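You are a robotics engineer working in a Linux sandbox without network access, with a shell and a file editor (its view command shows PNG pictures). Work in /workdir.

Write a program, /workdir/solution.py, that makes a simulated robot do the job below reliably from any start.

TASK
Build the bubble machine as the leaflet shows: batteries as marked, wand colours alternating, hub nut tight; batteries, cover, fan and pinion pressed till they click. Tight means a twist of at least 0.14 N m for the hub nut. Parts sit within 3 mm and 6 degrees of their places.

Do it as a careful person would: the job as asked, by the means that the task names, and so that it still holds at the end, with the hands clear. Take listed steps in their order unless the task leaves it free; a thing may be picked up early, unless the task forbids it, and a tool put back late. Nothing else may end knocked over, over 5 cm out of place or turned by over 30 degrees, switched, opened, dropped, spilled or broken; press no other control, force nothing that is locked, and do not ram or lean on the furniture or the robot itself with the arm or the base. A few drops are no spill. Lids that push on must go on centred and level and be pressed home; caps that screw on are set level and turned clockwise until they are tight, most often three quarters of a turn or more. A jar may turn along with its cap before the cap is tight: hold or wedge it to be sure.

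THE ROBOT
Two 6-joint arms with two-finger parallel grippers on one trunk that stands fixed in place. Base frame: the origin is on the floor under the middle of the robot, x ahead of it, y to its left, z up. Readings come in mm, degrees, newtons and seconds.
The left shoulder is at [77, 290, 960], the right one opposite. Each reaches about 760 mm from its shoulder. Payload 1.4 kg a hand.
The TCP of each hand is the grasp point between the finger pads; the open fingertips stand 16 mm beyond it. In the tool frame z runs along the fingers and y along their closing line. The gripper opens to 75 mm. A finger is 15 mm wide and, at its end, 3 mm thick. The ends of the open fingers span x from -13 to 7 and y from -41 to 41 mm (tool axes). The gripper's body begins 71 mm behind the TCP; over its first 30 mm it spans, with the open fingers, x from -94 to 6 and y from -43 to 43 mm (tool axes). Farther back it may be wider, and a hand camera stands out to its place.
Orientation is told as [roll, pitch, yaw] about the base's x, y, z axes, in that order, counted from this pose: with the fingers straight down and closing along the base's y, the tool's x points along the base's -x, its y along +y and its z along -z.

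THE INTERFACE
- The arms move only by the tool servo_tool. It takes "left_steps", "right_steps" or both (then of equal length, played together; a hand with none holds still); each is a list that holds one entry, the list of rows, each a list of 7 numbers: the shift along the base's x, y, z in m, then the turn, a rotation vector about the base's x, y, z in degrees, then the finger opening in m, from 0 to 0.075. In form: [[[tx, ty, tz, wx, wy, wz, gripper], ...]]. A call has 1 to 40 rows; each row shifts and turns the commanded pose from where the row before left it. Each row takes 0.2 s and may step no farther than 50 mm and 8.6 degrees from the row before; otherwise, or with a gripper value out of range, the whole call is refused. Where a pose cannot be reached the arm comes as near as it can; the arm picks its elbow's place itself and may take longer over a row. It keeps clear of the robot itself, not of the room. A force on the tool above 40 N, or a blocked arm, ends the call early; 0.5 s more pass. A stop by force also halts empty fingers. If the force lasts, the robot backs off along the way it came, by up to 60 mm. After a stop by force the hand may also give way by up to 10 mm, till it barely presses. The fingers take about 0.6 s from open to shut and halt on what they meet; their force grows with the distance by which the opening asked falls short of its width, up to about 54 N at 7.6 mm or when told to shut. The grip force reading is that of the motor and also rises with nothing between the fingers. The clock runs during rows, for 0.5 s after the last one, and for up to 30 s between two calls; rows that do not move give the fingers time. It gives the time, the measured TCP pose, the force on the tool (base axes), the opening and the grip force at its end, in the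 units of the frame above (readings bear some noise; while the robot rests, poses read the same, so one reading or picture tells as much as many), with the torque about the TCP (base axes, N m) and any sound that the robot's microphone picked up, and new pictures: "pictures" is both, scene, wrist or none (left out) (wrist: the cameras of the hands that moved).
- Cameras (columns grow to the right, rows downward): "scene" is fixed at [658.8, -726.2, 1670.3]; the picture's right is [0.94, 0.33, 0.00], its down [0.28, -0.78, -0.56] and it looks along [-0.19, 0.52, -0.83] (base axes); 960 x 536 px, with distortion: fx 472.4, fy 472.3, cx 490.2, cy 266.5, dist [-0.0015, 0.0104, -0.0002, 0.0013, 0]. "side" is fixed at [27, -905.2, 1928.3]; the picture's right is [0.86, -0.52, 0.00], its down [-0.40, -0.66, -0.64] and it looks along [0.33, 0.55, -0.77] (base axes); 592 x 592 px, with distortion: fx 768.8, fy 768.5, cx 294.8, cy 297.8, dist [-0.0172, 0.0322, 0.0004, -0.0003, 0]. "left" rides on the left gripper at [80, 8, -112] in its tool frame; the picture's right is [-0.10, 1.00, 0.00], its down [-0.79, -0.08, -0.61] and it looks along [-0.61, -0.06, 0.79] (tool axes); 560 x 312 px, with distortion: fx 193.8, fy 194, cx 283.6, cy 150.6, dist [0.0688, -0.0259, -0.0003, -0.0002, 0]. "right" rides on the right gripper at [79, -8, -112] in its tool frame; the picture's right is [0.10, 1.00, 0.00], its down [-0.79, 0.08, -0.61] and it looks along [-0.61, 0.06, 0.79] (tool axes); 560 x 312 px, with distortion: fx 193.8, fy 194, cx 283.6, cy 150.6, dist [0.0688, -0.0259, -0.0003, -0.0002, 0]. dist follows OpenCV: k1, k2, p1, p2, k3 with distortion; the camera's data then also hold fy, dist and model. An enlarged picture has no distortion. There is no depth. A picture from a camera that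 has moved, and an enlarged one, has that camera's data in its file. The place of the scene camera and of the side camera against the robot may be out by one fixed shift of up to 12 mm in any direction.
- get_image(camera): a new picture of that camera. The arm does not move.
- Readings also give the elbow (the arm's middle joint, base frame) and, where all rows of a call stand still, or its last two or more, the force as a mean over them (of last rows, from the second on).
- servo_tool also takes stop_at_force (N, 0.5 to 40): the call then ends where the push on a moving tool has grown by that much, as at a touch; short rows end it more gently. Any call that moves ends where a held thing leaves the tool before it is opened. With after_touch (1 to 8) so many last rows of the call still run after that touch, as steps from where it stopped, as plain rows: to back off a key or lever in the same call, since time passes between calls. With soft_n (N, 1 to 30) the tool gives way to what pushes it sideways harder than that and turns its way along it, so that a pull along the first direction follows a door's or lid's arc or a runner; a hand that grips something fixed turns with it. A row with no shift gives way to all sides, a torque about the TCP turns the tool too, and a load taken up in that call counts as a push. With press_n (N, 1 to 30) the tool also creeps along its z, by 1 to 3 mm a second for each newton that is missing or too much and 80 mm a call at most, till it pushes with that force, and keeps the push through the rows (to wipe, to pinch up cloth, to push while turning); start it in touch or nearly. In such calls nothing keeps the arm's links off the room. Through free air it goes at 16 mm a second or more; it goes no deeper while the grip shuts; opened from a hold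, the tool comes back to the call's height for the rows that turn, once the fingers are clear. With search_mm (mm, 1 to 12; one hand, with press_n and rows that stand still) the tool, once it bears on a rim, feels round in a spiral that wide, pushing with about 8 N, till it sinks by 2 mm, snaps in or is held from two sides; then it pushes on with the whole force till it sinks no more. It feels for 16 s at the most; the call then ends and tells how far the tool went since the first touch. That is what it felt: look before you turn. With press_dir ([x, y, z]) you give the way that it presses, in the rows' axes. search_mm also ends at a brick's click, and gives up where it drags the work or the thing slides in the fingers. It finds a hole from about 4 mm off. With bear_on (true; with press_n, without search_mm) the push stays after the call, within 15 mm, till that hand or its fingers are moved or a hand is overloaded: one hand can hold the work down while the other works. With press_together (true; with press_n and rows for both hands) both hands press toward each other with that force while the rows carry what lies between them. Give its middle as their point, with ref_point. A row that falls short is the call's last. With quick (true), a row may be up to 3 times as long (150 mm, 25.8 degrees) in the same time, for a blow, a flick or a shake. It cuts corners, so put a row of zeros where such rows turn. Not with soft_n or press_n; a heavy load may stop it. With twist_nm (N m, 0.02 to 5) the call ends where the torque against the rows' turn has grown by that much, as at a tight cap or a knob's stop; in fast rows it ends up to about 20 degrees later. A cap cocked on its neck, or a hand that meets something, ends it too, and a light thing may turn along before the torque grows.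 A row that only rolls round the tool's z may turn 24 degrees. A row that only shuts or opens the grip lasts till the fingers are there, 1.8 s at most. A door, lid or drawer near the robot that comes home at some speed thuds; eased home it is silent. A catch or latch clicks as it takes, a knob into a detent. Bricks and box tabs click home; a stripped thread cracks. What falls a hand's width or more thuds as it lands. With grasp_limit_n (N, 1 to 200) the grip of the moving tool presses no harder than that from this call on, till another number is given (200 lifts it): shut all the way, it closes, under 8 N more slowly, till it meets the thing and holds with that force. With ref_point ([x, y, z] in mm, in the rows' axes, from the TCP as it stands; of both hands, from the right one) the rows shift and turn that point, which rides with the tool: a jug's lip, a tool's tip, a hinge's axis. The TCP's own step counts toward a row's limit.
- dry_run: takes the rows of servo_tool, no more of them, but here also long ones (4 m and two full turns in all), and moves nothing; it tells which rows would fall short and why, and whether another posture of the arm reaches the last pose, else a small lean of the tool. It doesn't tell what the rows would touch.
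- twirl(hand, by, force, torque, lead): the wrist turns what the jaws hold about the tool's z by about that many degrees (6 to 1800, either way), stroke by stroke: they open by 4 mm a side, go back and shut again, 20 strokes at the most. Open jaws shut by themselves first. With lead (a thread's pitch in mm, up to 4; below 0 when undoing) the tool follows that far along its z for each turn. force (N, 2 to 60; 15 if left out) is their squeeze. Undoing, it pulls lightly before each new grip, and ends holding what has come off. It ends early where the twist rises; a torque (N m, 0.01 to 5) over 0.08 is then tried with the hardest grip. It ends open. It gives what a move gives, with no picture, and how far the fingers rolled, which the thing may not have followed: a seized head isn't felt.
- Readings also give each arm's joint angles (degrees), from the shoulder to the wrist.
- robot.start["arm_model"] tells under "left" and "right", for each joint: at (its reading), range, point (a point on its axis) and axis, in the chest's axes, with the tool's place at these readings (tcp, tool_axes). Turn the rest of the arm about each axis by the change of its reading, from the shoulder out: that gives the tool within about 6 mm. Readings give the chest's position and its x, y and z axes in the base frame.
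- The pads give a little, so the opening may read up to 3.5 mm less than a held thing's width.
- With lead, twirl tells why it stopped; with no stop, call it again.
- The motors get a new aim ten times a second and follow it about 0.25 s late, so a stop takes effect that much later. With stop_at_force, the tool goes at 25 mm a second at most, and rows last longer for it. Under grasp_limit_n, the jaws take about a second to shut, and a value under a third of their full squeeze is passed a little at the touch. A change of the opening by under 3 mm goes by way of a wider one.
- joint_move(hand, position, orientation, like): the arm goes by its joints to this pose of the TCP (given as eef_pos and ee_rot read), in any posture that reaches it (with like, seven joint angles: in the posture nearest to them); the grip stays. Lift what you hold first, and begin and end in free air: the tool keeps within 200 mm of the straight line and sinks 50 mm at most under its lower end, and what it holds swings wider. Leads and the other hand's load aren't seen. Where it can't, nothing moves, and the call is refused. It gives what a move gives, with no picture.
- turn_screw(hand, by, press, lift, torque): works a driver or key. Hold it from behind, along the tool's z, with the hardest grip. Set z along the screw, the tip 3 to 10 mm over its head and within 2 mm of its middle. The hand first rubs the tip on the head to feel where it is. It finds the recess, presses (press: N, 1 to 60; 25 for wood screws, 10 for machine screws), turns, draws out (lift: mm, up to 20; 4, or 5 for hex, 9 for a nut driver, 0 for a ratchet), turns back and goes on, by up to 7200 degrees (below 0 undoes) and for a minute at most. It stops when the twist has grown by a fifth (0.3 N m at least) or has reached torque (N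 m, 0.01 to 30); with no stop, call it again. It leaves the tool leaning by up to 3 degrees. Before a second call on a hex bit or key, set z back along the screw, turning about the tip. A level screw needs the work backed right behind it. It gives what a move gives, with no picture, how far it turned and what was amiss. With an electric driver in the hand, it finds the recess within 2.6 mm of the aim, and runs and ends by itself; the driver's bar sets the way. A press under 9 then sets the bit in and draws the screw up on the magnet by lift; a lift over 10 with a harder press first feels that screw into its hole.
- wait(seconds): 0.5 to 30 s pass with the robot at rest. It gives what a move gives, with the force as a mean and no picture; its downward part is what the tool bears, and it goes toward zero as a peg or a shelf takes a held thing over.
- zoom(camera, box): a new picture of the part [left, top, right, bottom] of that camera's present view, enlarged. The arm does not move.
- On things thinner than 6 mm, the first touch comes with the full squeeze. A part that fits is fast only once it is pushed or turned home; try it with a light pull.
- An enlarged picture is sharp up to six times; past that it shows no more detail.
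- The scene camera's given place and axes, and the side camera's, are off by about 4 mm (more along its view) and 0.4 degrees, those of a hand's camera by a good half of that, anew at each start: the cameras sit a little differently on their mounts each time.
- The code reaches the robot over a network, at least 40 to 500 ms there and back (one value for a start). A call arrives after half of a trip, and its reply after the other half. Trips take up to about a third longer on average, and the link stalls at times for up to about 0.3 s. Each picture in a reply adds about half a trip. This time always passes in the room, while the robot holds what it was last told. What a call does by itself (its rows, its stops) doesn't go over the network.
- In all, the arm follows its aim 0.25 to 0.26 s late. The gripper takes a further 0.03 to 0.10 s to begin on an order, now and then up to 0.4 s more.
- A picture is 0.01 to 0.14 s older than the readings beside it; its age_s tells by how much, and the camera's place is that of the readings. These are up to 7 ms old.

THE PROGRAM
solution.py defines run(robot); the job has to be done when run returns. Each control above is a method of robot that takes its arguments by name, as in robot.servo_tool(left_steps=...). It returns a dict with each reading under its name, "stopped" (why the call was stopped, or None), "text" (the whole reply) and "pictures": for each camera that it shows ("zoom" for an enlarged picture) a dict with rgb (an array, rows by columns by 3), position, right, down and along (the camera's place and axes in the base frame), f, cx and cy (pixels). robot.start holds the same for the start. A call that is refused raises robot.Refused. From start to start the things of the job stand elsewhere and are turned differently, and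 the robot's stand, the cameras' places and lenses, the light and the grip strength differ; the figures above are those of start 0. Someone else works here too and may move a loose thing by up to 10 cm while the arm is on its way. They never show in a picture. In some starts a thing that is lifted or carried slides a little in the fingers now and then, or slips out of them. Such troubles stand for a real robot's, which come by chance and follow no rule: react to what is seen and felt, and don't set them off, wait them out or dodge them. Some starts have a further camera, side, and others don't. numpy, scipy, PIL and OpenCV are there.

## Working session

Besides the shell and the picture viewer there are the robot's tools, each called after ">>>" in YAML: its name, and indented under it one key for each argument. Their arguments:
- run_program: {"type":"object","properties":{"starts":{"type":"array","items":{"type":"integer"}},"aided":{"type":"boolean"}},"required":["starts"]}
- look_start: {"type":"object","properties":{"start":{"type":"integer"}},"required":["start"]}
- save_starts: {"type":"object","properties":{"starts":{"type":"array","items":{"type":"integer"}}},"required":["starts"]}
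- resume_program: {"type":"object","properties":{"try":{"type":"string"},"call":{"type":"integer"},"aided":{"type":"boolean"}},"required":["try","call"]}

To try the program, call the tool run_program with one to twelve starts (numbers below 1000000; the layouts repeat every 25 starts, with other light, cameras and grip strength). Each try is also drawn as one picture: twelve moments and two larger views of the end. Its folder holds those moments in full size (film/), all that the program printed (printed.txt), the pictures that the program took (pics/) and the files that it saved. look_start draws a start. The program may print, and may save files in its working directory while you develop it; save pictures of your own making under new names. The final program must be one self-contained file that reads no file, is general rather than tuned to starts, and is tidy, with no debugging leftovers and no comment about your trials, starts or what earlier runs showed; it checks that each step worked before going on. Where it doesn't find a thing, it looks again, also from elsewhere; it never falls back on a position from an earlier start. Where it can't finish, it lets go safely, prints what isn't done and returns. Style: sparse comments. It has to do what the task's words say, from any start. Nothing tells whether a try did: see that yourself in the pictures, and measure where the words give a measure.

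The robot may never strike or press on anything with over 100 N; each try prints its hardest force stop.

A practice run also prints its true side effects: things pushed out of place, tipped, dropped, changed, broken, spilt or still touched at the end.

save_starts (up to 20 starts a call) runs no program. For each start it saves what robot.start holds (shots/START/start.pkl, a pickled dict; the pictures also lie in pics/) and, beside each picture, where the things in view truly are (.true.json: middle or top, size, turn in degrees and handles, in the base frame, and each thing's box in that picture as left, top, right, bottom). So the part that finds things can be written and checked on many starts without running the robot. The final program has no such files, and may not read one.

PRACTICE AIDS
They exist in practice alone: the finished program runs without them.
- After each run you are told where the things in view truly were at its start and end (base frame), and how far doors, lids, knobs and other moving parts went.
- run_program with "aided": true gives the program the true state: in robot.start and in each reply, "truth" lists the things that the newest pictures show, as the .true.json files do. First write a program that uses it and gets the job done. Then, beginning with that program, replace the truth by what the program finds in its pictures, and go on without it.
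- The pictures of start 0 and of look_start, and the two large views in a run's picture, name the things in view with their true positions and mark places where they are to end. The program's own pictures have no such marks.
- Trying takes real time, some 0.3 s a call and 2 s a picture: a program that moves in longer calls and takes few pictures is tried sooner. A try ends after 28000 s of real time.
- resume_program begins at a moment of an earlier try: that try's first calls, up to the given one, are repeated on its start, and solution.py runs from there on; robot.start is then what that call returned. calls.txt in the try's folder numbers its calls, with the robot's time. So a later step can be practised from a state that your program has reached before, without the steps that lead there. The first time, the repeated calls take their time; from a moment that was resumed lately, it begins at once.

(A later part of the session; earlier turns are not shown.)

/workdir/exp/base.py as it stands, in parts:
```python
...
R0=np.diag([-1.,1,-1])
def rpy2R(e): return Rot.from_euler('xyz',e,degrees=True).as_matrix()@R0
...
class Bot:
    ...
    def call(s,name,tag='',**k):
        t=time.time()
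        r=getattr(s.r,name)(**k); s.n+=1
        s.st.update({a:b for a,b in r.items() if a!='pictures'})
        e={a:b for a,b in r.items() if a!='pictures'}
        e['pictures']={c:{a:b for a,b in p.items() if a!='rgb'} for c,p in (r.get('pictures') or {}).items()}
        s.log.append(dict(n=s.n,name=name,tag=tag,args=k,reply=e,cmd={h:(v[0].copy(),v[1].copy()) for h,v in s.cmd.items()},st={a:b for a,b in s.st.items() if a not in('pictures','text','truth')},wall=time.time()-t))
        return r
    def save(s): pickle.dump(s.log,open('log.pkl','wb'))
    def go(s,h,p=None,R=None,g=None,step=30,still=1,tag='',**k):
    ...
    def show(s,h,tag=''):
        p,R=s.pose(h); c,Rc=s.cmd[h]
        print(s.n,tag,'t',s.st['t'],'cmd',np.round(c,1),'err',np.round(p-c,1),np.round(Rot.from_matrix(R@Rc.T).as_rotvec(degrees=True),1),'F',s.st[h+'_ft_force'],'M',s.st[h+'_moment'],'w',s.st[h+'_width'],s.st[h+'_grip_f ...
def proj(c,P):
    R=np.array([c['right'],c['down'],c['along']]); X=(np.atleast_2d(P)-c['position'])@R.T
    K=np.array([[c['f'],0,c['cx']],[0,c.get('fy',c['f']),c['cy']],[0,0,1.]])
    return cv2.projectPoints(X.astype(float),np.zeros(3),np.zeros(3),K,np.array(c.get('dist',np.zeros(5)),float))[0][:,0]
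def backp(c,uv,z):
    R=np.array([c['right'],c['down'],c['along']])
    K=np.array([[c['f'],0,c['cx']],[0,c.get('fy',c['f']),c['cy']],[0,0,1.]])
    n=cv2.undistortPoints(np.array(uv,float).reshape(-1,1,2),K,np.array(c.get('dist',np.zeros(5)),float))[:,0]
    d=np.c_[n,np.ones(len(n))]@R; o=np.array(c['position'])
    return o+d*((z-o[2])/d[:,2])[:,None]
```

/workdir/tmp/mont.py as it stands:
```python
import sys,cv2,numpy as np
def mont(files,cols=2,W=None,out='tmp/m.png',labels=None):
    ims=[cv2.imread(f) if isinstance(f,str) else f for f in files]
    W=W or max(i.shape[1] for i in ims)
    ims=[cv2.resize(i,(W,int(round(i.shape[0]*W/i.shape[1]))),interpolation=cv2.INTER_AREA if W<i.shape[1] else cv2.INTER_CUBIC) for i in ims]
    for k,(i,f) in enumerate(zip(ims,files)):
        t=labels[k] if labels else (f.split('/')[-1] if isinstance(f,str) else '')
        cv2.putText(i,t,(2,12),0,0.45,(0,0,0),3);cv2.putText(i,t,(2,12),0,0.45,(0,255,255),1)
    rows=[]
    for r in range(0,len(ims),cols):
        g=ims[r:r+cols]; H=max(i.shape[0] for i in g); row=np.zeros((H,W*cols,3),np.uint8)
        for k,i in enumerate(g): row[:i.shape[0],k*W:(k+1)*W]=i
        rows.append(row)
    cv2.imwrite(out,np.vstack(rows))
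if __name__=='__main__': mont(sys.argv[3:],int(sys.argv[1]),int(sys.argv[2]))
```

View /workdir/tmp/m.png

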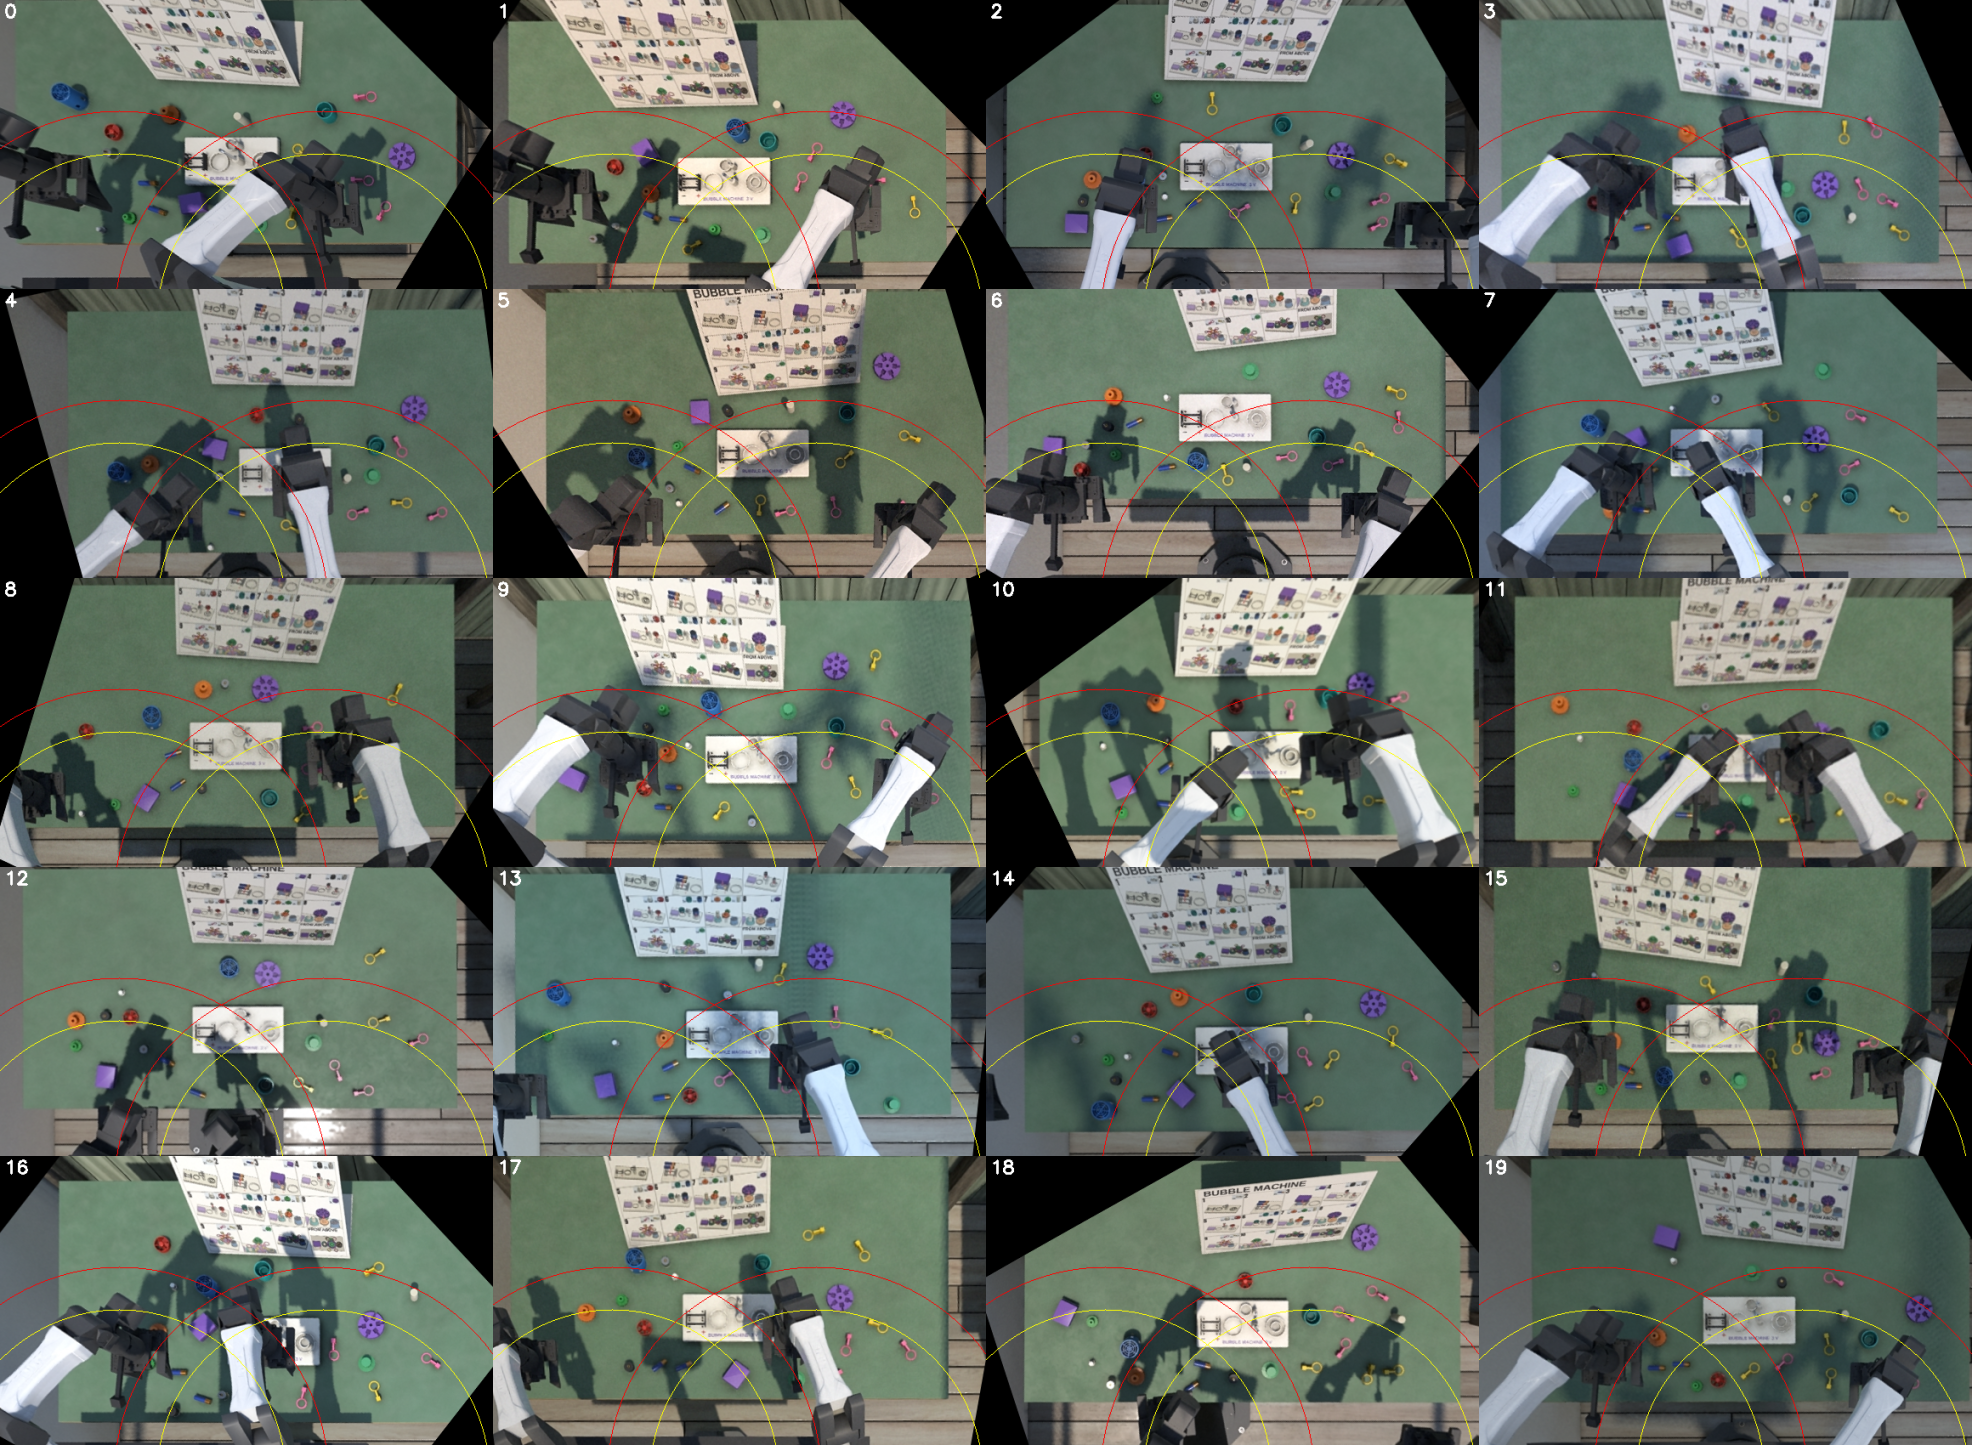

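```bash
cd /workdir; cat >> exp/base.py <<'E'
def rx(a): a=np.radians(a);c,s=np.cos(a),np.sin(a);return np.array([[1,0,0],[0,c,-s],[0,s,c]])
def ry(a): a=np.radians(a);c,s=np.cos(a),np.sin(a);return np.array([[c,0,s],[0,1,0],[-s,0,c]])
def rz(a): a=np.radians(a);c,s=np.cos(a),np.sin(a);return np.array([[c,-s,0],[s,c,0],[0,0,1]])
SH={'left':np.array([60,300,960.]),'right':np.array([60,-300,960.])}
def canon(h,q):
    s=1 if h=='right' else -1
    return np.array([s*q[0],q[1],q[3],q[4],-s*(q[5]-90),-s*q[6]])
def fk(h,q):
    A=rz(q[0]);ph=q[1]+q[2]+q[3]-180
    W=SH[h]+A@(np.array([20,0,0])+ry(q[1])@[0,0,264]+ry(q[1]+q[2]-90)@[245,0,60]+ry(ph)@[0,0,-74])
    R=A@ry(ph)@rx(q[4])@rz(q[5])@R0
    return W+R@[44,0,166.3],R
def ik(h,p,R):
    W=p-R@[44,0,166.3]-SH[h];t1=np.degrees(np.arctan2(W[1],W[0]));M=rz(-t1)@R@R0
    t5=-np.degrees(np.arcsin(M[1,2]));ph=np.degrees(np.arctan2(M[0,2],M[2,2]));t6=np.degrees(np.arctan2(M[1,0],M[1,1]))
    J=rz(-t1)@W+ry(ph)@[0,0,74]-[20,0,0];d=np.hypot(J[0],J[2]);L=np.hypot(245,60)
    if d>264+L: return None
    e=np.degrees(np.arccos((d*d-264**2-L*L)/(2*264*L)))
    q2=np.degrees(np.arctan2(J[0],J[2])-np.arccos((d*d+264**2-L*L)/(2*264*d)));q3=e+np.degrees(np.arctan2(60,245))
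    q=np.array([t1,q2,q3,ph+180-q2-q3,t5,t6])
    return q if abs(q[3])<87 and abs(q[4])<86 and abs(q[5])<116 and q[2]<172 and q[2]>22 else None
def ori(yaw,lean,roll=0): return rz(yaw)@ry(-lean)@rx(roll)@R0
E
cat > tmp/k1.py <<'E'
exec(open('exp/base.py').read())
np.set_printoptions(precision=1,suppress=True,linewidth=170)
L=pickle.load(open('runs/003_start0/log.pkl','rb'))
for e in L[:76:4]:
    st=e['st'];q=canon('left',st['left_joint angles']);qi=ik('left',np.array(st['left_eef_pos']),rpy2R(st['left_ee_rot']))
    print(e['n'],np.round(qi-q,2).tolist(),np.round(qi-ik('left',*e['cmd']['left']),2).tolist())
for z in (760,800,860):
  o=[]
  for lean in (-60,-50,-40,-30,-20,-10,0,10,15,20,25,30,35,40,45,50,60):
    best=(0,0)
    for yaw in range(0,181,10):
        for r in range(780,300,-5):
            if ik('right',np.array([60+r,-300,z]),ori(yaw,lean)) is not None:
                best=max(best,(r,-yaw));break
    o.append((lean,best[0],-best[1]))
  print(z,o)
E
python3 tmp/k1.py
cat > exp/e2.py <<'E'
def zoomat(b,cam,c,P,mm):
    u=proj(c,P)[0]; H,W=c['rgb'].shape[:2]; d=(np.array(P)-c['position'])@c['along']
    hh=max(H/12,mm/2*c['f']/d); hw=hh*W/H
    x=int(np.clip(u[0]-hw,0,W-2*hw)); y=int(np.clip(u[1]-hh,0,H-2*hh))
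    return b.call('zoom',camera=cam,box=[x,y,int(x+2*hw),int(y+2*hh)],tag=(cam,list(P)))
def run(robot):
    b=Bot(robot)
    try:
        b.go('left',[200,520,1000],ori(50,0)); b.go('right',[200,-520,1000],ori(-50,0))
        for cam in ('side','scene'):
            c=b.call('get_image',camera=cam)['pictures'][cam]
        c=robot.start['pictures']['side']
        for x in range(300,780,115):
            for y in range(-580,480,115):
                if any(abs(t['centre'][0]-x)<=58 and abs(t['centre'][1]-y)<=58 for t in robot.start['truth']) or (400<x<700 and -260<y<100) or (x,y) in [(530,455),(300,340),(415,-350),(415,-465)]:
                    zoomat(b,'side',c,[x,y,750],10)
    finally: b.save()
E
cat exp/base.py exp/e2.py > solution.py
```

```text
1 [0.06, -0.0, 0.06, -0.07, 0.03, 0.04] [-0.23, -1.05, 1.0, 0.14, -0.27, 0.13]
5 [0.07, -0.08, 0.01, 0.02, -0.01, 0.03] [-0.21, -0.78, 0.73, -0.0, -0.31, 0.11]
9 [-0.04, -0.03, 0.11, -0.06, 0.04, 0.04] [-0.28, -0.99, 1.13, -0.73, -0.26, 0.18]
13 [0.03, -0.02, 0.01, 0.03, 0.08, -0.03] [-0.19, -0.62, 0.39, -0.44, -0.22, -0.01]
17 [-0.03, 0.05, -0.09, 0.07, 0.03, 0.03] [0.01, 0.83, -0.48, 0.18, -0.27, -0.31]
21 [0.04, -0.04, 0.07, -0.01, -0.02, -0.04] [0.16, 0.46, 0.19, -0.03, -0.32, -0.46]
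25 [-0.03, -0.09, 0.02, -0.02, 0.04, 0.03] [-0.07, -0.84, 0.94, -0.69, -0.26, -0.03]
29 [0.08, -0.01, -0.04, 0.07, -0.07, -0.08] [-0.2, -0.71, 0.55, -0.42, -0.27, 0.0]
33 [-0.01, -0.07, 0.09, -0.05, -0.07, -0.09] [-0.29, -0.12, 0.13, -0.14, -0.27, 0.09]
37 [0.03, -0.08, 0.08, -0.06, -0.06, 0.07] [-0.09, 0.24, 0.62, -0.32, -0.26, -0.01]
41 [-0.03, 0.0, 0.03, -0.04, -0.07, 0.03] [0.25, -0.41, 1.09, -0.58, -0.27, -0.45]
45 [-0.04, 0.05, -0.06, -0.03, 0.02, 0.04] [0.08, -0.74, 0.83, -0.63, -0.18, -0.28]
49 [0.05, 0.03, -0.03, 0.05, -0.07, 0.05] [-0.22, -0.02, -0.19, -0.15, -0.27, 0.12]
53 [0.06, -0.05, 0.04, -0.06, -0.06, 0.04] [-0.25, 0.45, 0.42, -0.33, -0.26, 0.15]
57 [0.03, -0.04, 0.01, 0.1, -0.05, 0.07] [-0.17, 0.46, 0.75, -0.44, -0.25, 0.07]
61 [0.02, 0.04, -0.07, 0.11, -0.01, 0.08] [-0.18, 0.42, 0.47, -0.22, -0.21, 0.08]
65 [-0.0, 0.05, 0.03, -0.04, -0.06, 0.0] [-0.11, 0.36, 0.38, -0.19, -0.26, 0.01]
69 [-0.05, 0.08, -0.13, 0.09, -0.01, 0.05] [-0.15, 0.38, 0.25, -0.18, -0.21, 0.05]
73 [0.01, -0.01, -0.02, 0.01, 0.03, -0.01] [-0.19, 0.29, 0.91, -0.62, -0.17, -0.01]
760 [(-60, 570, 120), (-50, 615, 120), (-40, 605, 120), (-30, 595, 120), (-20, 585, 120), (-10, 570, 120), (0, 550, 120), (10, 530, 0), (15, 550, 0), (20, 570, 0), (25, 595, 0), (30, 615, 0), (35, 635, 0), (40, 655, 0), (45, 670, 0), (50, 690, 0), (60, 715, 0)]
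800 [(-60, 570, 110), (-50, 615, 120), (-40, 605, 120), (-30, 595, 120), (-20, 580, 120), (-10, 565, 120), (0, 545, 120), (10, 525, 0), (15, 545, 0), (20, 565, 0), (25, 590, 0), (30, 610, 0), (35, 630, 0), (40, 650, 0), (45, 670, 0), (50, 685, 0), (60, 720, 0)]
860 [(-60, 575, 110), (-50, 615, 120), (-40, 600, 120), (-30, 585, 120), (-20, 570, 120), (-10, 555, 120), (0, 535, 120), (10, 510, 0), (15, 530, 0), (20, 555, 0), (25, 575, 0), (30, 600, 0), (35, 620, 0), (40, 640, 0), (45, 660, 0), (50, 680, 0), (60, 715, 0)]
```

>>> run_program:
  starts: [18,12]
  aided: true

```text
start 18: the program ran to its end; ended at 12 s after 27 calls; force stops 0; side effects: none; picture: runs/004_start18/film.png
truly, at the start (base frame, mm): fan motor middle [340.0, 289.0, 757.0], turned -110.0 degrees; gear motor middle [358.0, -70.0, 758.0], turned -85.0 degrees; fan duct middle [451.0, 230.0, 765.0], turned 174.0 degrees; small gear middle [521.0, 347.0, 749.0], turned -59.0 degrees; large gear middle [359.0, 218.0, 753.0], turned 56.0 degrees; wick holder middle [540.0, -298.0, 755.0], turned -62.0 degrees; foam wick middle [535.0, -550.0, 763.0], turned 42.0 degrees; wand hub middle [772.0, -461.0, 745.0], turned 167.0 degrees; yellow bubble wand middle [377.0, -547.0, 748.0], turned -87.0 degrees; pink bubble wand middle [444.0, -396.0, 748.0], turned -36.0 degrees; yellow bubble wand middle [386.0, -303.0, 748.0], turned -93.0 degrees; pink bubble wand middle [605.0, -498.0, 748.0], turned 60.0 degrees; yellow bubble wand middle [366.0, -473.0, 748.0], turned 165.0 degrees; pink bubble wand middle [543.0, -398.0, 748.0], turned 58.0 degrees; battery middle [394.0, 21.0, 747.0], turned -104.0 degrees; battery middle [328.0, 53.0, 747.0], turned -55.0 degrees
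truly, at the end (base frame, mm): fan motor middle [340.0, 289.0, 757.0], turned -110.0 degrees; gear motor middle [358.0, -70.0, 758.0], turned -85.0 degrees; fan duct middle [451.0, 230.0, 765.0], turned 174.0 degrees; small gear middle [521.0, 347.0, 749.0], turned -59.0 degrees; large gear middle [359.0, 218.0, 753.0], turned 56.0 degrees; wick holder middle [540.0, -298.0, 755.0], turned -62.0 degrees; foam wick middle [535.0, -550.0, 763.0], turned 42.0 degrees; wand hub middle [772.0, -461.0, 745.0], turned 167.0 degrees; yellow bubble wand middle [377.0, -547.0, 748.0], turned -87.0 degrees; pink bubble wand middle [444.0, -396.0, 748.0], turned -36.0 degrees; yellow bubble wand middle [386.0, -303.0, 748.0], turned -93.0 degrees; pink bubble wand middle [605.0, -498.0, 748.0], turned 60.0 degrees; yellow bubble wand middle [366.0, -473.0, 748.0], turned 165.0 degrees; pink bubble wand middle [543.0, -398.0, 748.0], turned 58.0 degrees; battery middle [394.0, 21.0, 747.0], turned -104.0 degrees; battery middle [328.0, 53.0, 747.0], turned -55.0 degrees

start 12: the program ran to its end; ended at 13 s after 29 calls; force stops 0; side effects: none; picture: runs/004_start12/film.png
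truly, at the start (base frame, mm): fan motor middle [461.0, 230.0, 757.0], turned -144.0 degrees; gear motor middle [559.0, 344.0, 758.0], turned -30.0 degrees; fan duct middle [697.0, -23.0, 765.0], turned 174.0 degrees; small gear middle [468.0, 438.0, 749.0], turned -70.0 degrees; large gear middle [545.0, 437.0, 753.0], turned 15.0 degrees; wick holder middle [354.0, -127.0, 755.0], turned -38.0 degrees; foam wick middle [538.0, -295.0, 763.0], turned 94.0 degrees; wand hub middle [681.0, -135.0, 745.0], turned 85.0 degrees; yellow bubble wand middle [352.0, -240.0, 748.0], turned 61.0 degrees; pink bubble wand middle [333.0, -419.0, 748.0], turned -81.0 degrees; yellow bubble wand middle [542.0, -464.0, 748.0], turned 107.0 degrees; pink bubble wand middle [396.0, -339.0, 748.0], turned 19.0 degrees; yellow bubble wand middle [734.0, -453.0, 748.0], turned 123.0 degrees; pink bubble wand middle [483.0, -582.0, 748.0], turned -69.0 degrees; battery middle [327.0, 73.0, 747.0], turned -110.0 degrees; battery middle [422.0, 165.0, 747.0], turned -114.0 degrees
truly, at the end (base frame, mm): fan motor middle [461.0, 230.0, 757.0], turned -144.0 degrees; gear motor middle [559.0, 344.0, 758.0], turned -30.0 degrees; fan duct middle [697.0, -23.0, 765.0], turned 174.0 degrees; small gear middle [468.0, 438.0, 749.0], turned -70.0 degrees; large gear middle [545.0, 437.0, 753.0], turned 15.0 degrees; wick holder middle [354.0, -127.0, 755.0], turned -38.0 degrees; foam wick middle [538.0, -295.0, 763.0], turned 94.0 degrees; wand hub middle [681.0, -135.0, 745.0], turned 85.0 degrees; yellow bubble wand middle [352.0, -240.0, 748.0], turned 61.0 degrees; pink bubble wand middle [333.0, -419.0, 748.0], turned -81.0 degrees; yellow bubble wand middle [542.0, -464.0,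 748.0], turned 107.0 degrees; pink bubble wand middle [396.0, -339.0, 748.0], turned 19.0 degrees; yellow bubble wand middle [734.0, -453.0, 748.0], turned 123.0 degrees; pink bubble wand middle [483.0, -582.0, 748.0], turned -69.0 degrees; battery middle [327.0, 73.0, 747.0], turned -110.0 degrees; battery middle [422.0, 165.0, 747.0], turned -114.0 degrees
```

```bash
cd /workdir; python3 tmp/mont.py 6 296 runs/004_start18/pics/*zoom.png
```

```text
(no output)
```

View /workdir/tmp/m.png

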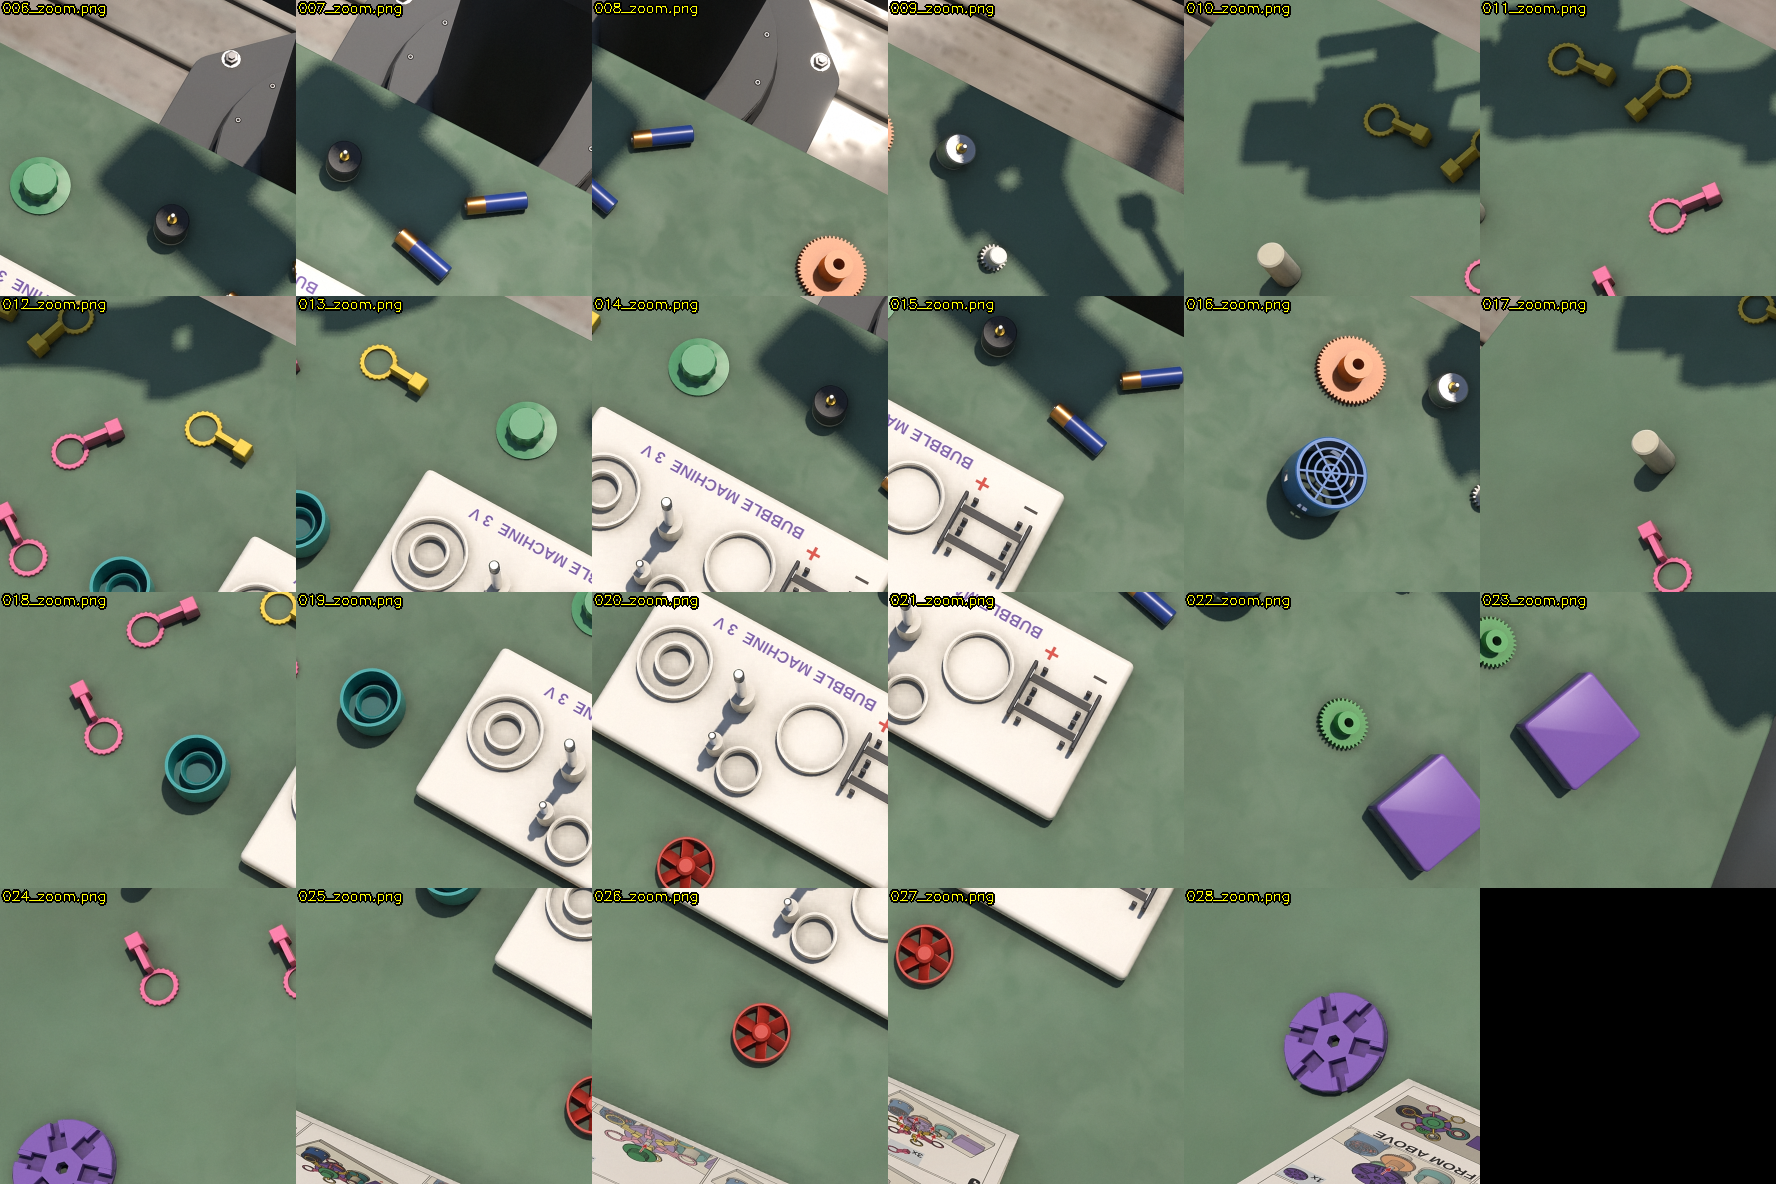

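```bash
cd /workdir; cat > tmp/ortho.py <<'E'
exec(open('exp/base.py').read())
import sys; sys.path.insert(0,'tmp')
from mont import mont
def load(f):
    c=json.load(open(f+'.json')); c['bgr']=cv2.imread(f+'.png'); return c
def ortho(c,P,yaw,w,h,s=8,grid=5,ax=None):
    U,V=np.meshgrid((np.arange(w*s)+.5)/s-w/2,h/2-(np.arange(h*s)+.5)/s)
    A=rz(yaw) if ax is None else ax
    X=np.array(P)+U.ravel()[:,None]*A[:,0]+V.ravel()[:,None]*A[:,1]
    uv=proj(c,X).reshape(*U.shape,2).astype(np.float32)
    im=cv2.remap(c['bgr'],uv[...,0],uv[...,1],cv2.INTER_CUBIC)
    for x in range(-(w//2//grid)*grid,w//2+1,grid):
        for y in range(-(h//2//grid)*grid,h//2+1,grid):
            cv2.circle(im,(int((x+w/2)*s),int((h/2-y)*s)),2 if x%10==0 and y%10==0 else 1,(0,0,255) if x==0 or y==0 else (255,255,0),-1)
    return im
if __name__=='__main__':
    d='runs/004_start18/pics/'
    c=load(d+'028_zoom'); P=backp(c,[(1333-1184)*2,(1041-888)*2],750)[0]; print(P); a=ortho(c,P,167,90,90)
    c=load(d+'013_zoom'); P=backp(c,[(394-296)*2,(370-296)*2],748)[0]; print(P); b=ortho(c,P,-93,90,90)
    c=load(d+'021_zoom'); P=backp(c,[(1053-888)*2,(709-592)*2],762)[0]; print(P); e=ortho(c,P,-90,90,90)
    c=load(d+'023_zoom'); P=backp(c,[(1582-1480)*2,(731-592)*2],762)[0]; print(P); f=ortho(c,P,-25,90,90)
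    mont([a,b,e,f],2)
E
python3 tmp/ortho.py
```

```text
[ 762.06440497 -464.70791489  750.        ]
[ 378.33270049 -306.35284801  748.        ]
[503.58202009  -6.7397066  762.        ]
[541.35087615 417.87691969 762.        ]
```

View /workdir/tmp/m.png

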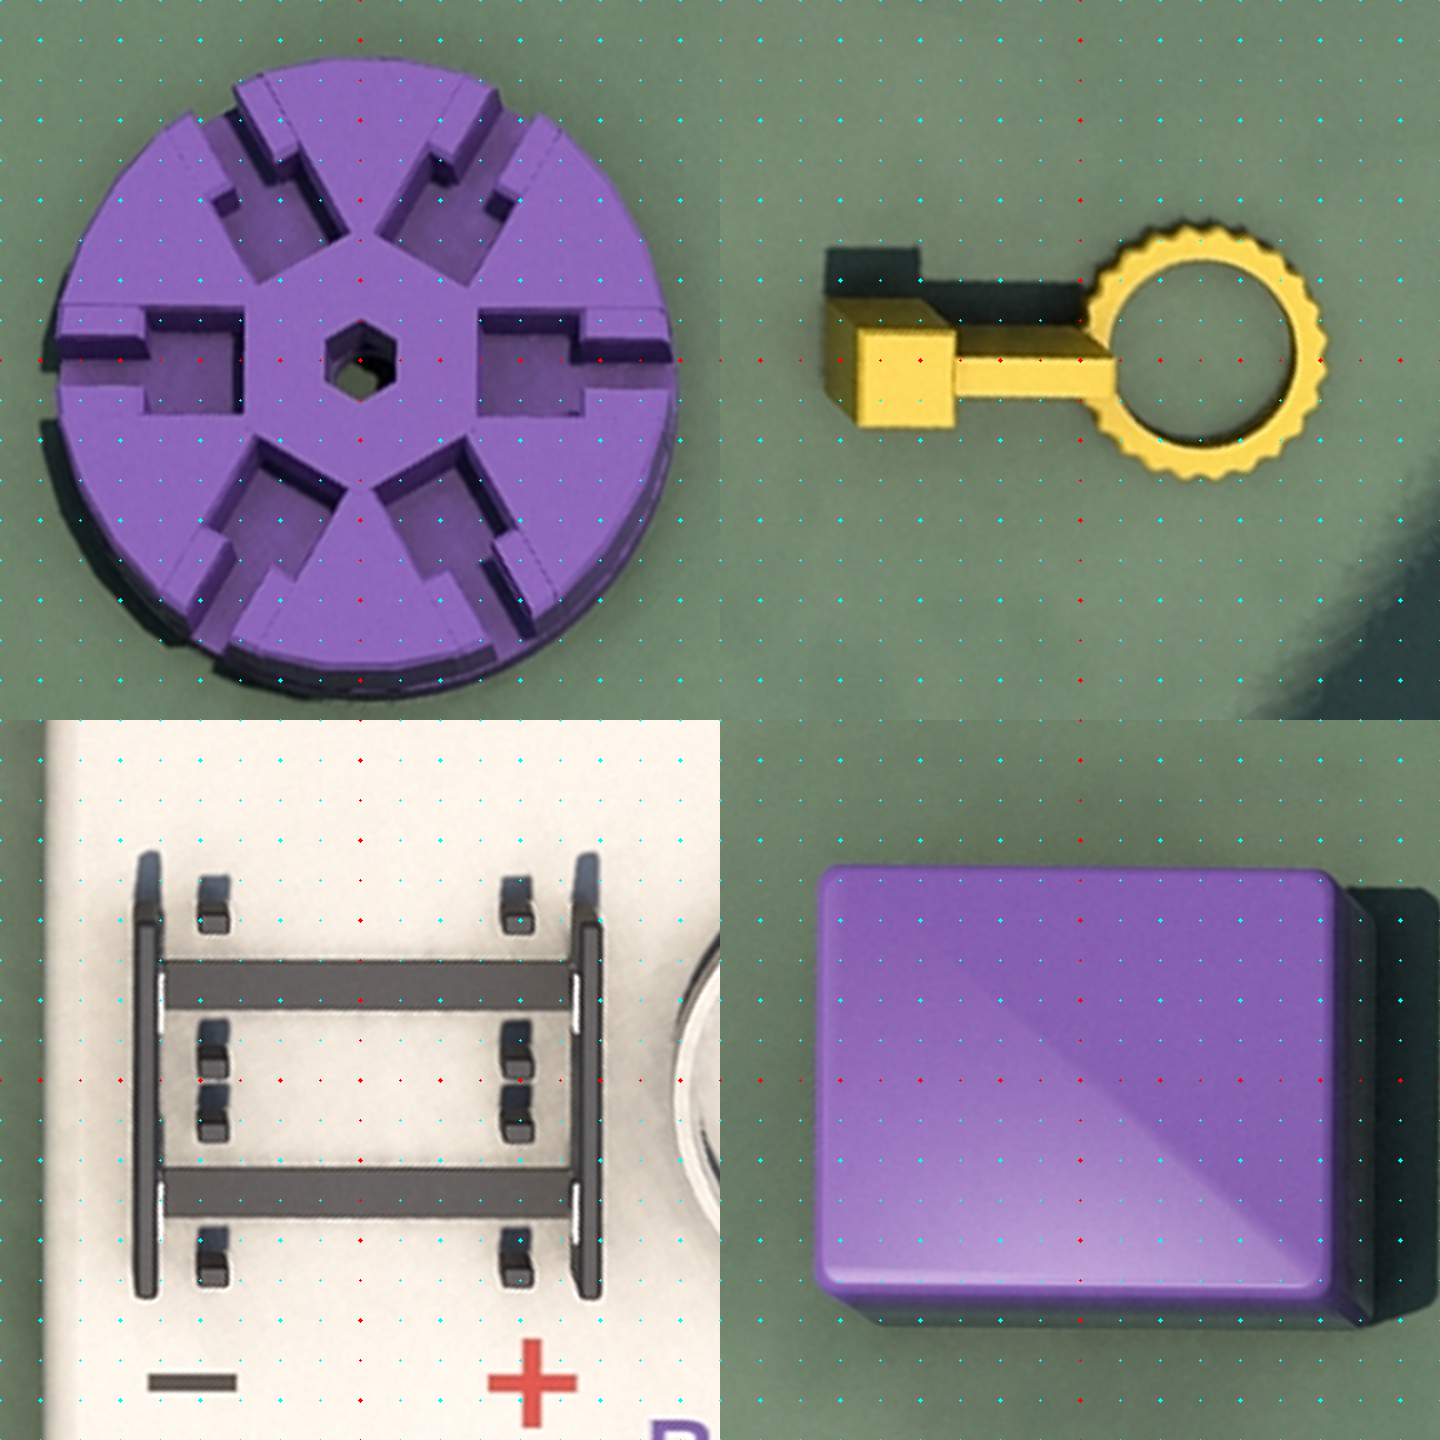

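```bash
cd /workdir; cat > exp/e3.py <<'E'
def zoomat(b,cam,c,P,mm):
    u=proj(c,P)[0]; H,W=c['rgb'].shape[:2]; d=(np.array(P)-c['position'])@c['along']
    hh=max(H/12,mm/2*c['f']/d); hw=hh*W/H
    x=int(np.clip(u[0]-hw,0,W-2*hw)); y=int(np.clip(u[1]-hh,0,H-2*hh))
    return b.call('zoom',camera=cam,box=[x,y,int(x+2*hw),int(y+2*hh)],tag=(cam,list(P)))
def run(robot):
    b=Bot(robot); print(time.time())
    try:
        b.go('right',[200,-520,1000],ori(-50,0))
        L={'left':[('battery',394,21),('large',359,218),('fmotor',340,289),('pinion',408,348),('duct',451,230),('small',521,347),('cover',550,421),('holder',512,-4)],
           'right':[('gmotor',358,-70),('nut',390,-182),('wand',386,-303),('wand',444,-396),('cup',540,-298),('wick',535,-550),('fan',642,-105),('seat',515,-198),('post',515,-135)]}
        for h in L:
            for n,x,y in L[h]:
                yaw=np.degrees(np.arctan2(y-SH[h][1],x-60)); d=rz(yaw)[:,0]
                z={'duct':825,'holder':815,'seat':815,'post':850,'fan':870,'wick':810,'small':810}.get(n,800)
                lean=0 if np.hypot(y-SH[h][1],x-60)<450 else 15
                if n=='fan': lean=25
                p=np.array([x,y,z])-d*(25+lean)
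                R=ori(yaw,lean)
                assert ik(h,np.r_[p[:2],890],R) is not None,n
                b.go(h,[*p[:2],890],R); r=b.go(h,p,step=20,pictures='wrist',tag=n); b.show(h,n)
                zoomat(b,h,r['pictures'][h],[x,y,{'post':800}.get(n,755)],90)
                b.go(h,[*p[:2],890])
            b.go(h,[200,520 if h=='left' else -520,1000],ori(50 if h=='left' else -50,0))
    finally: b.save(); print(time.time())
E
cat exp/base.py exp/e3.py > solution.py
cat > tmp/o2.py <<'E'
exec(open('tmp/ortho.py').read().split("if __name__")[0])
d='runs/004_start18/pics/'
c=load(d+'020_zoom'); P=backp(c,[(742-592)*2,(703-592)*2],754)[0]; print(P)
a=np.max([ortho(load(d+'0%d_zoom'%i),P+[0,30,0],-90,290,160,s=5) for i in (19,20,21)],0)
mont([a],1)
E
python3 tmp/o2.py
```

```text
[ 502.79961823 -135.68167464  754.        ]
```

View /workdir/tmp/m.png

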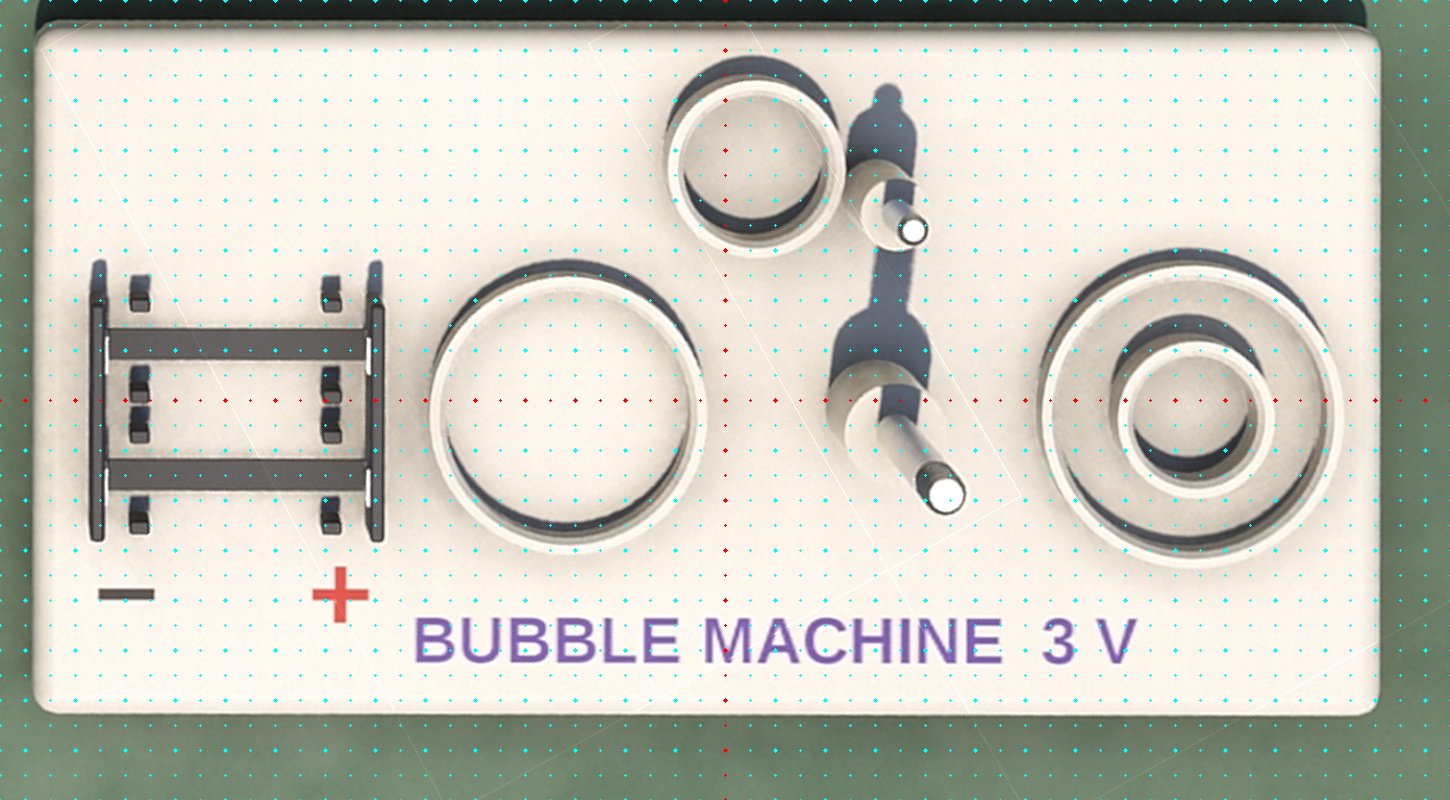

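>>> run_program:
  starts: [18]

```text
start 18: the program ran to its end; ended at 106 s after 71 calls; force stops 0; side effects: none; picture: runs/005_start18/film.png
truly, at the start (base frame, mm): fan motor middle [340.0, 289.0, 757.0], turned -110.0 degrees; gear motor middle [358.0, -70.0, 758.0], turned -85.0 degrees; fan duct middle [451.0, 230.0, 765.0], turned 174.0 degrees; small gear middle [521.0, 347.0, 749.0], turned -59.0 degrees; large gear middle [359.0, 218.0, 753.0], turned 56.0 degrees; wick holder middle [540.0, -298.0, 755.0], turned -62.0 degrees; foam wick middle [535.0, -550.0, 763.0], turned 42.0 degrees; wand hub middle [772.0, -461.0, 745.0], turned 167.0 degrees; yellow bubble wand middle [377.0, -547.0, 748.0], turned -87.0 degrees; pink bubble wand middle [444.0, -396.0, 748.0], turned -36.0 degrees; yellow bubble wand middle [386.0, -303.0, 748.0], turned -93.0 degrees; pink bubble wand middle [605.0, -498.0, 748.0], turned 60.0 degrees; yellow bubble wand middle [366.0, -473.0, 748.0], turned 165.0 degrees; pink bubble wand middle [543.0, -398.0, 748.0], turned 58.0 degrees; battery middle [394.0, 21.0, 747.0], turned -104.0 degrees; battery middle [328.0, 53.0, 747.0], turned -55.0 degrees
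truly, at the end (base frame, mm): fan motor middle [340.0, 289.0, 757.0], turned -110.0 degrees; gear motor middle [358.0, -70.0, 758.0], turned -85.0 degrees; fan duct middle [451.0, 230.0, 765.0], turned 174.0 degrees; small gear middle [521.0, 347.0, 749.0], turned -59.0 degrees; large gear middle [359.0, 218.0, 753.0], turned 56.0 degrees; wick holder middle [540.0, -298.0, 755.0], turned -62.0 degrees; foam wick middle [535.0, -550.0, 763.0], turned 42.0 degrees; wand hub middle [772.0, -461.0, 745.0], turned 167.0 degrees; yellow bubble wand middle [377.0, -547.0, 748.0], turned -87.0 degrees; pink bubble wand middle [444.0, -396.0, 748.0], turned -36.0 degrees; yellow bubble wand middle [386.0, -303.0, 748.0], turned -93.0 degrees; pink bubble wand middle [605.0, -498.0, 748.0], turned 60.0 degrees; yellow bubble wand middle [366.0, -473.0, 748.0], turned 165.0 degrees; pink bubble wand middle [543.0, -398.0, 748.0], turned 58.0 degrees; battery middle [394.0, 21.0, 747.0], turned -104.0 degrees; battery middle [328.0, 53.0, 747.0], turned -55.0 degrees
1797991391.0469928
3 battery t 6.3 cmd [374.8  37.  800. ] err [ 2.1 -1.9  7.4] [-0.6 -0.4  0.3] F [0.3, 0.0, -0.2] M [-0.03, 0.04, 0.0] w 75.1 0.0 None
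7 large t 12.2 cmd [334.9 224.6 800. ] err [ 2.1 -1.5  3.8] [-0.  -0.4  0. ] F [-0.6, -0.5, 1.3] M [-0.01, -0.01, 0.0] w 75.1 0.1 None
11 fmotor t 17.2 cmd [315. 290. 800.] err [ 3.2 -1.1  2.8] [ 0.2 -0.5 -0.1] F [-0.2, -1.0, 0.5] M [-0.01, -0.01, 0.02] w 75.1 0.0 None
15 pinion t 22.2 cmd [383.2 344.6 800. ] err [2.7 1.3 3.6] [ 0.3 -0.7 -0.2] F [0.1, -0.1, 0.1] M [0.01, 0.06, 0.0] w 75.1 0.0 None
19 duct t 27.3 cmd [426.4 234.4 825. ] err [2.6 0.8 4.2] [-0.2 -0.6  0.2] F [-0.7, 0.5, 0.1] M [0.01, -0.02, 0.01] w 75.1 0.1 None
23 small t 32.7 cmd [481.2 342.9 810. ] err [3.1 0.8 6.8] [ 0.4 -0.8 -0.3] F [0.9, 0.0, 0.4] M [-0.01, 0.03, -0.04] w 75.1 0.0 None
27 cover t 37.8 cmd [511.2 411.4 800. ] err [3.5 0.5 8.4] [ 0.3 -0.7 -0.2] F [1.0, -0.2, 0.6] M [0.02, 0.03, -0.01] w 75.1 0.0 None
31 holder t 44.8 cmd [478.8  18.3 815. ] err [ 2.4 -0.9  9.2] [-0.5 -0.6  0.3] F [-0.1, 0.8, 0.8] M [0.01, 0.0, -0.01] w 75.1 0.0 None
36 gmotor t 57.3 cmd [338.2 -85.3 800. ] err [1.3 3.  5. ] [ 0.4 -0.1 -0.3] F [-0.3, -0.6, 0.1] M [0.02, 0.01, 0.01] w 75.1 0.0 None
40 nut t 62.5 cmd [ 366.5 -190.4  800. ] err [2.2 3.7 4.6] [ 0.2 -0.7  0. ] F [-0.7, -0.2, 0.1] M [0.0, 0.03, 0.0] w 75.1 0.0 None
44 wand t 67.8 cmd [ 361.  -302.8  800. ] err [2.5 0.6 3.3] [-0.1 -0.5 -0.1] F [0.3, 1.2, 0.8] M [-0.04, 0.02, 0.0] w 75.1 0.2 None
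48 wand t 73.1 cmd [ 419.7 -389.9  800. ] err [0.3 0.5 6. ] [-0.2 -0.5  0.2] F [0.3, 0.8, 0.1] M [0.01, 0.02, 0.02] w 75.1 0.0 None
52 cup t 78.5 cmd [ 500.  -298.2  800. ] err [0.8 1.3 6.3] [ 0.3 -0.4  0.1] F [-0.9, 0.0, 0.0] M [0.0, 0.05, 0.01] w 75.1 0.0 None
56 wick t 84.4 cmd [ 499.6 -531.4  810. ] err [ 2.5 -0.8  8.3] [-0.4 -0.4  0.1] F [0.6, -0.3, 1.1] M [-0.01, 0.02, -0.04] w 75.1 0.0 None
60 fan t 91.0 cmd [ 594.6 -120.9  870. ] err [-5.3 -0.5 -1.5] [ 0.3  0.4 -0. ] F [-4.2, -1.8, -0.7] M [0.0, 0.01, 0.0] w 75.1 0.1 None
64 seat t 95.8 cmd [ 476.  -206.7  815. ] err [3.3 2.1 6.9] [ 0.2 -0.8  0.2] F [0.5, 1.1, 0.9] M [-0.01, 0.01, -0.04] w 75.1 0.0 None
68 post t 100.1 cmd [ 477.4 -148.6  850. ] err [1.3 1.1 5.1] [ 0.2 -0.6  0.2] F [0.8, 0.4, 0.5] M [-0.01, 0.01, 0.05] w 75.1 0.0 None
1797991492.382169
```

```bash
cd /workdir; python3 tmp/mont.py 3 560 runs/005_start18/pics/*zoom.png
```

```text
(no output)
```

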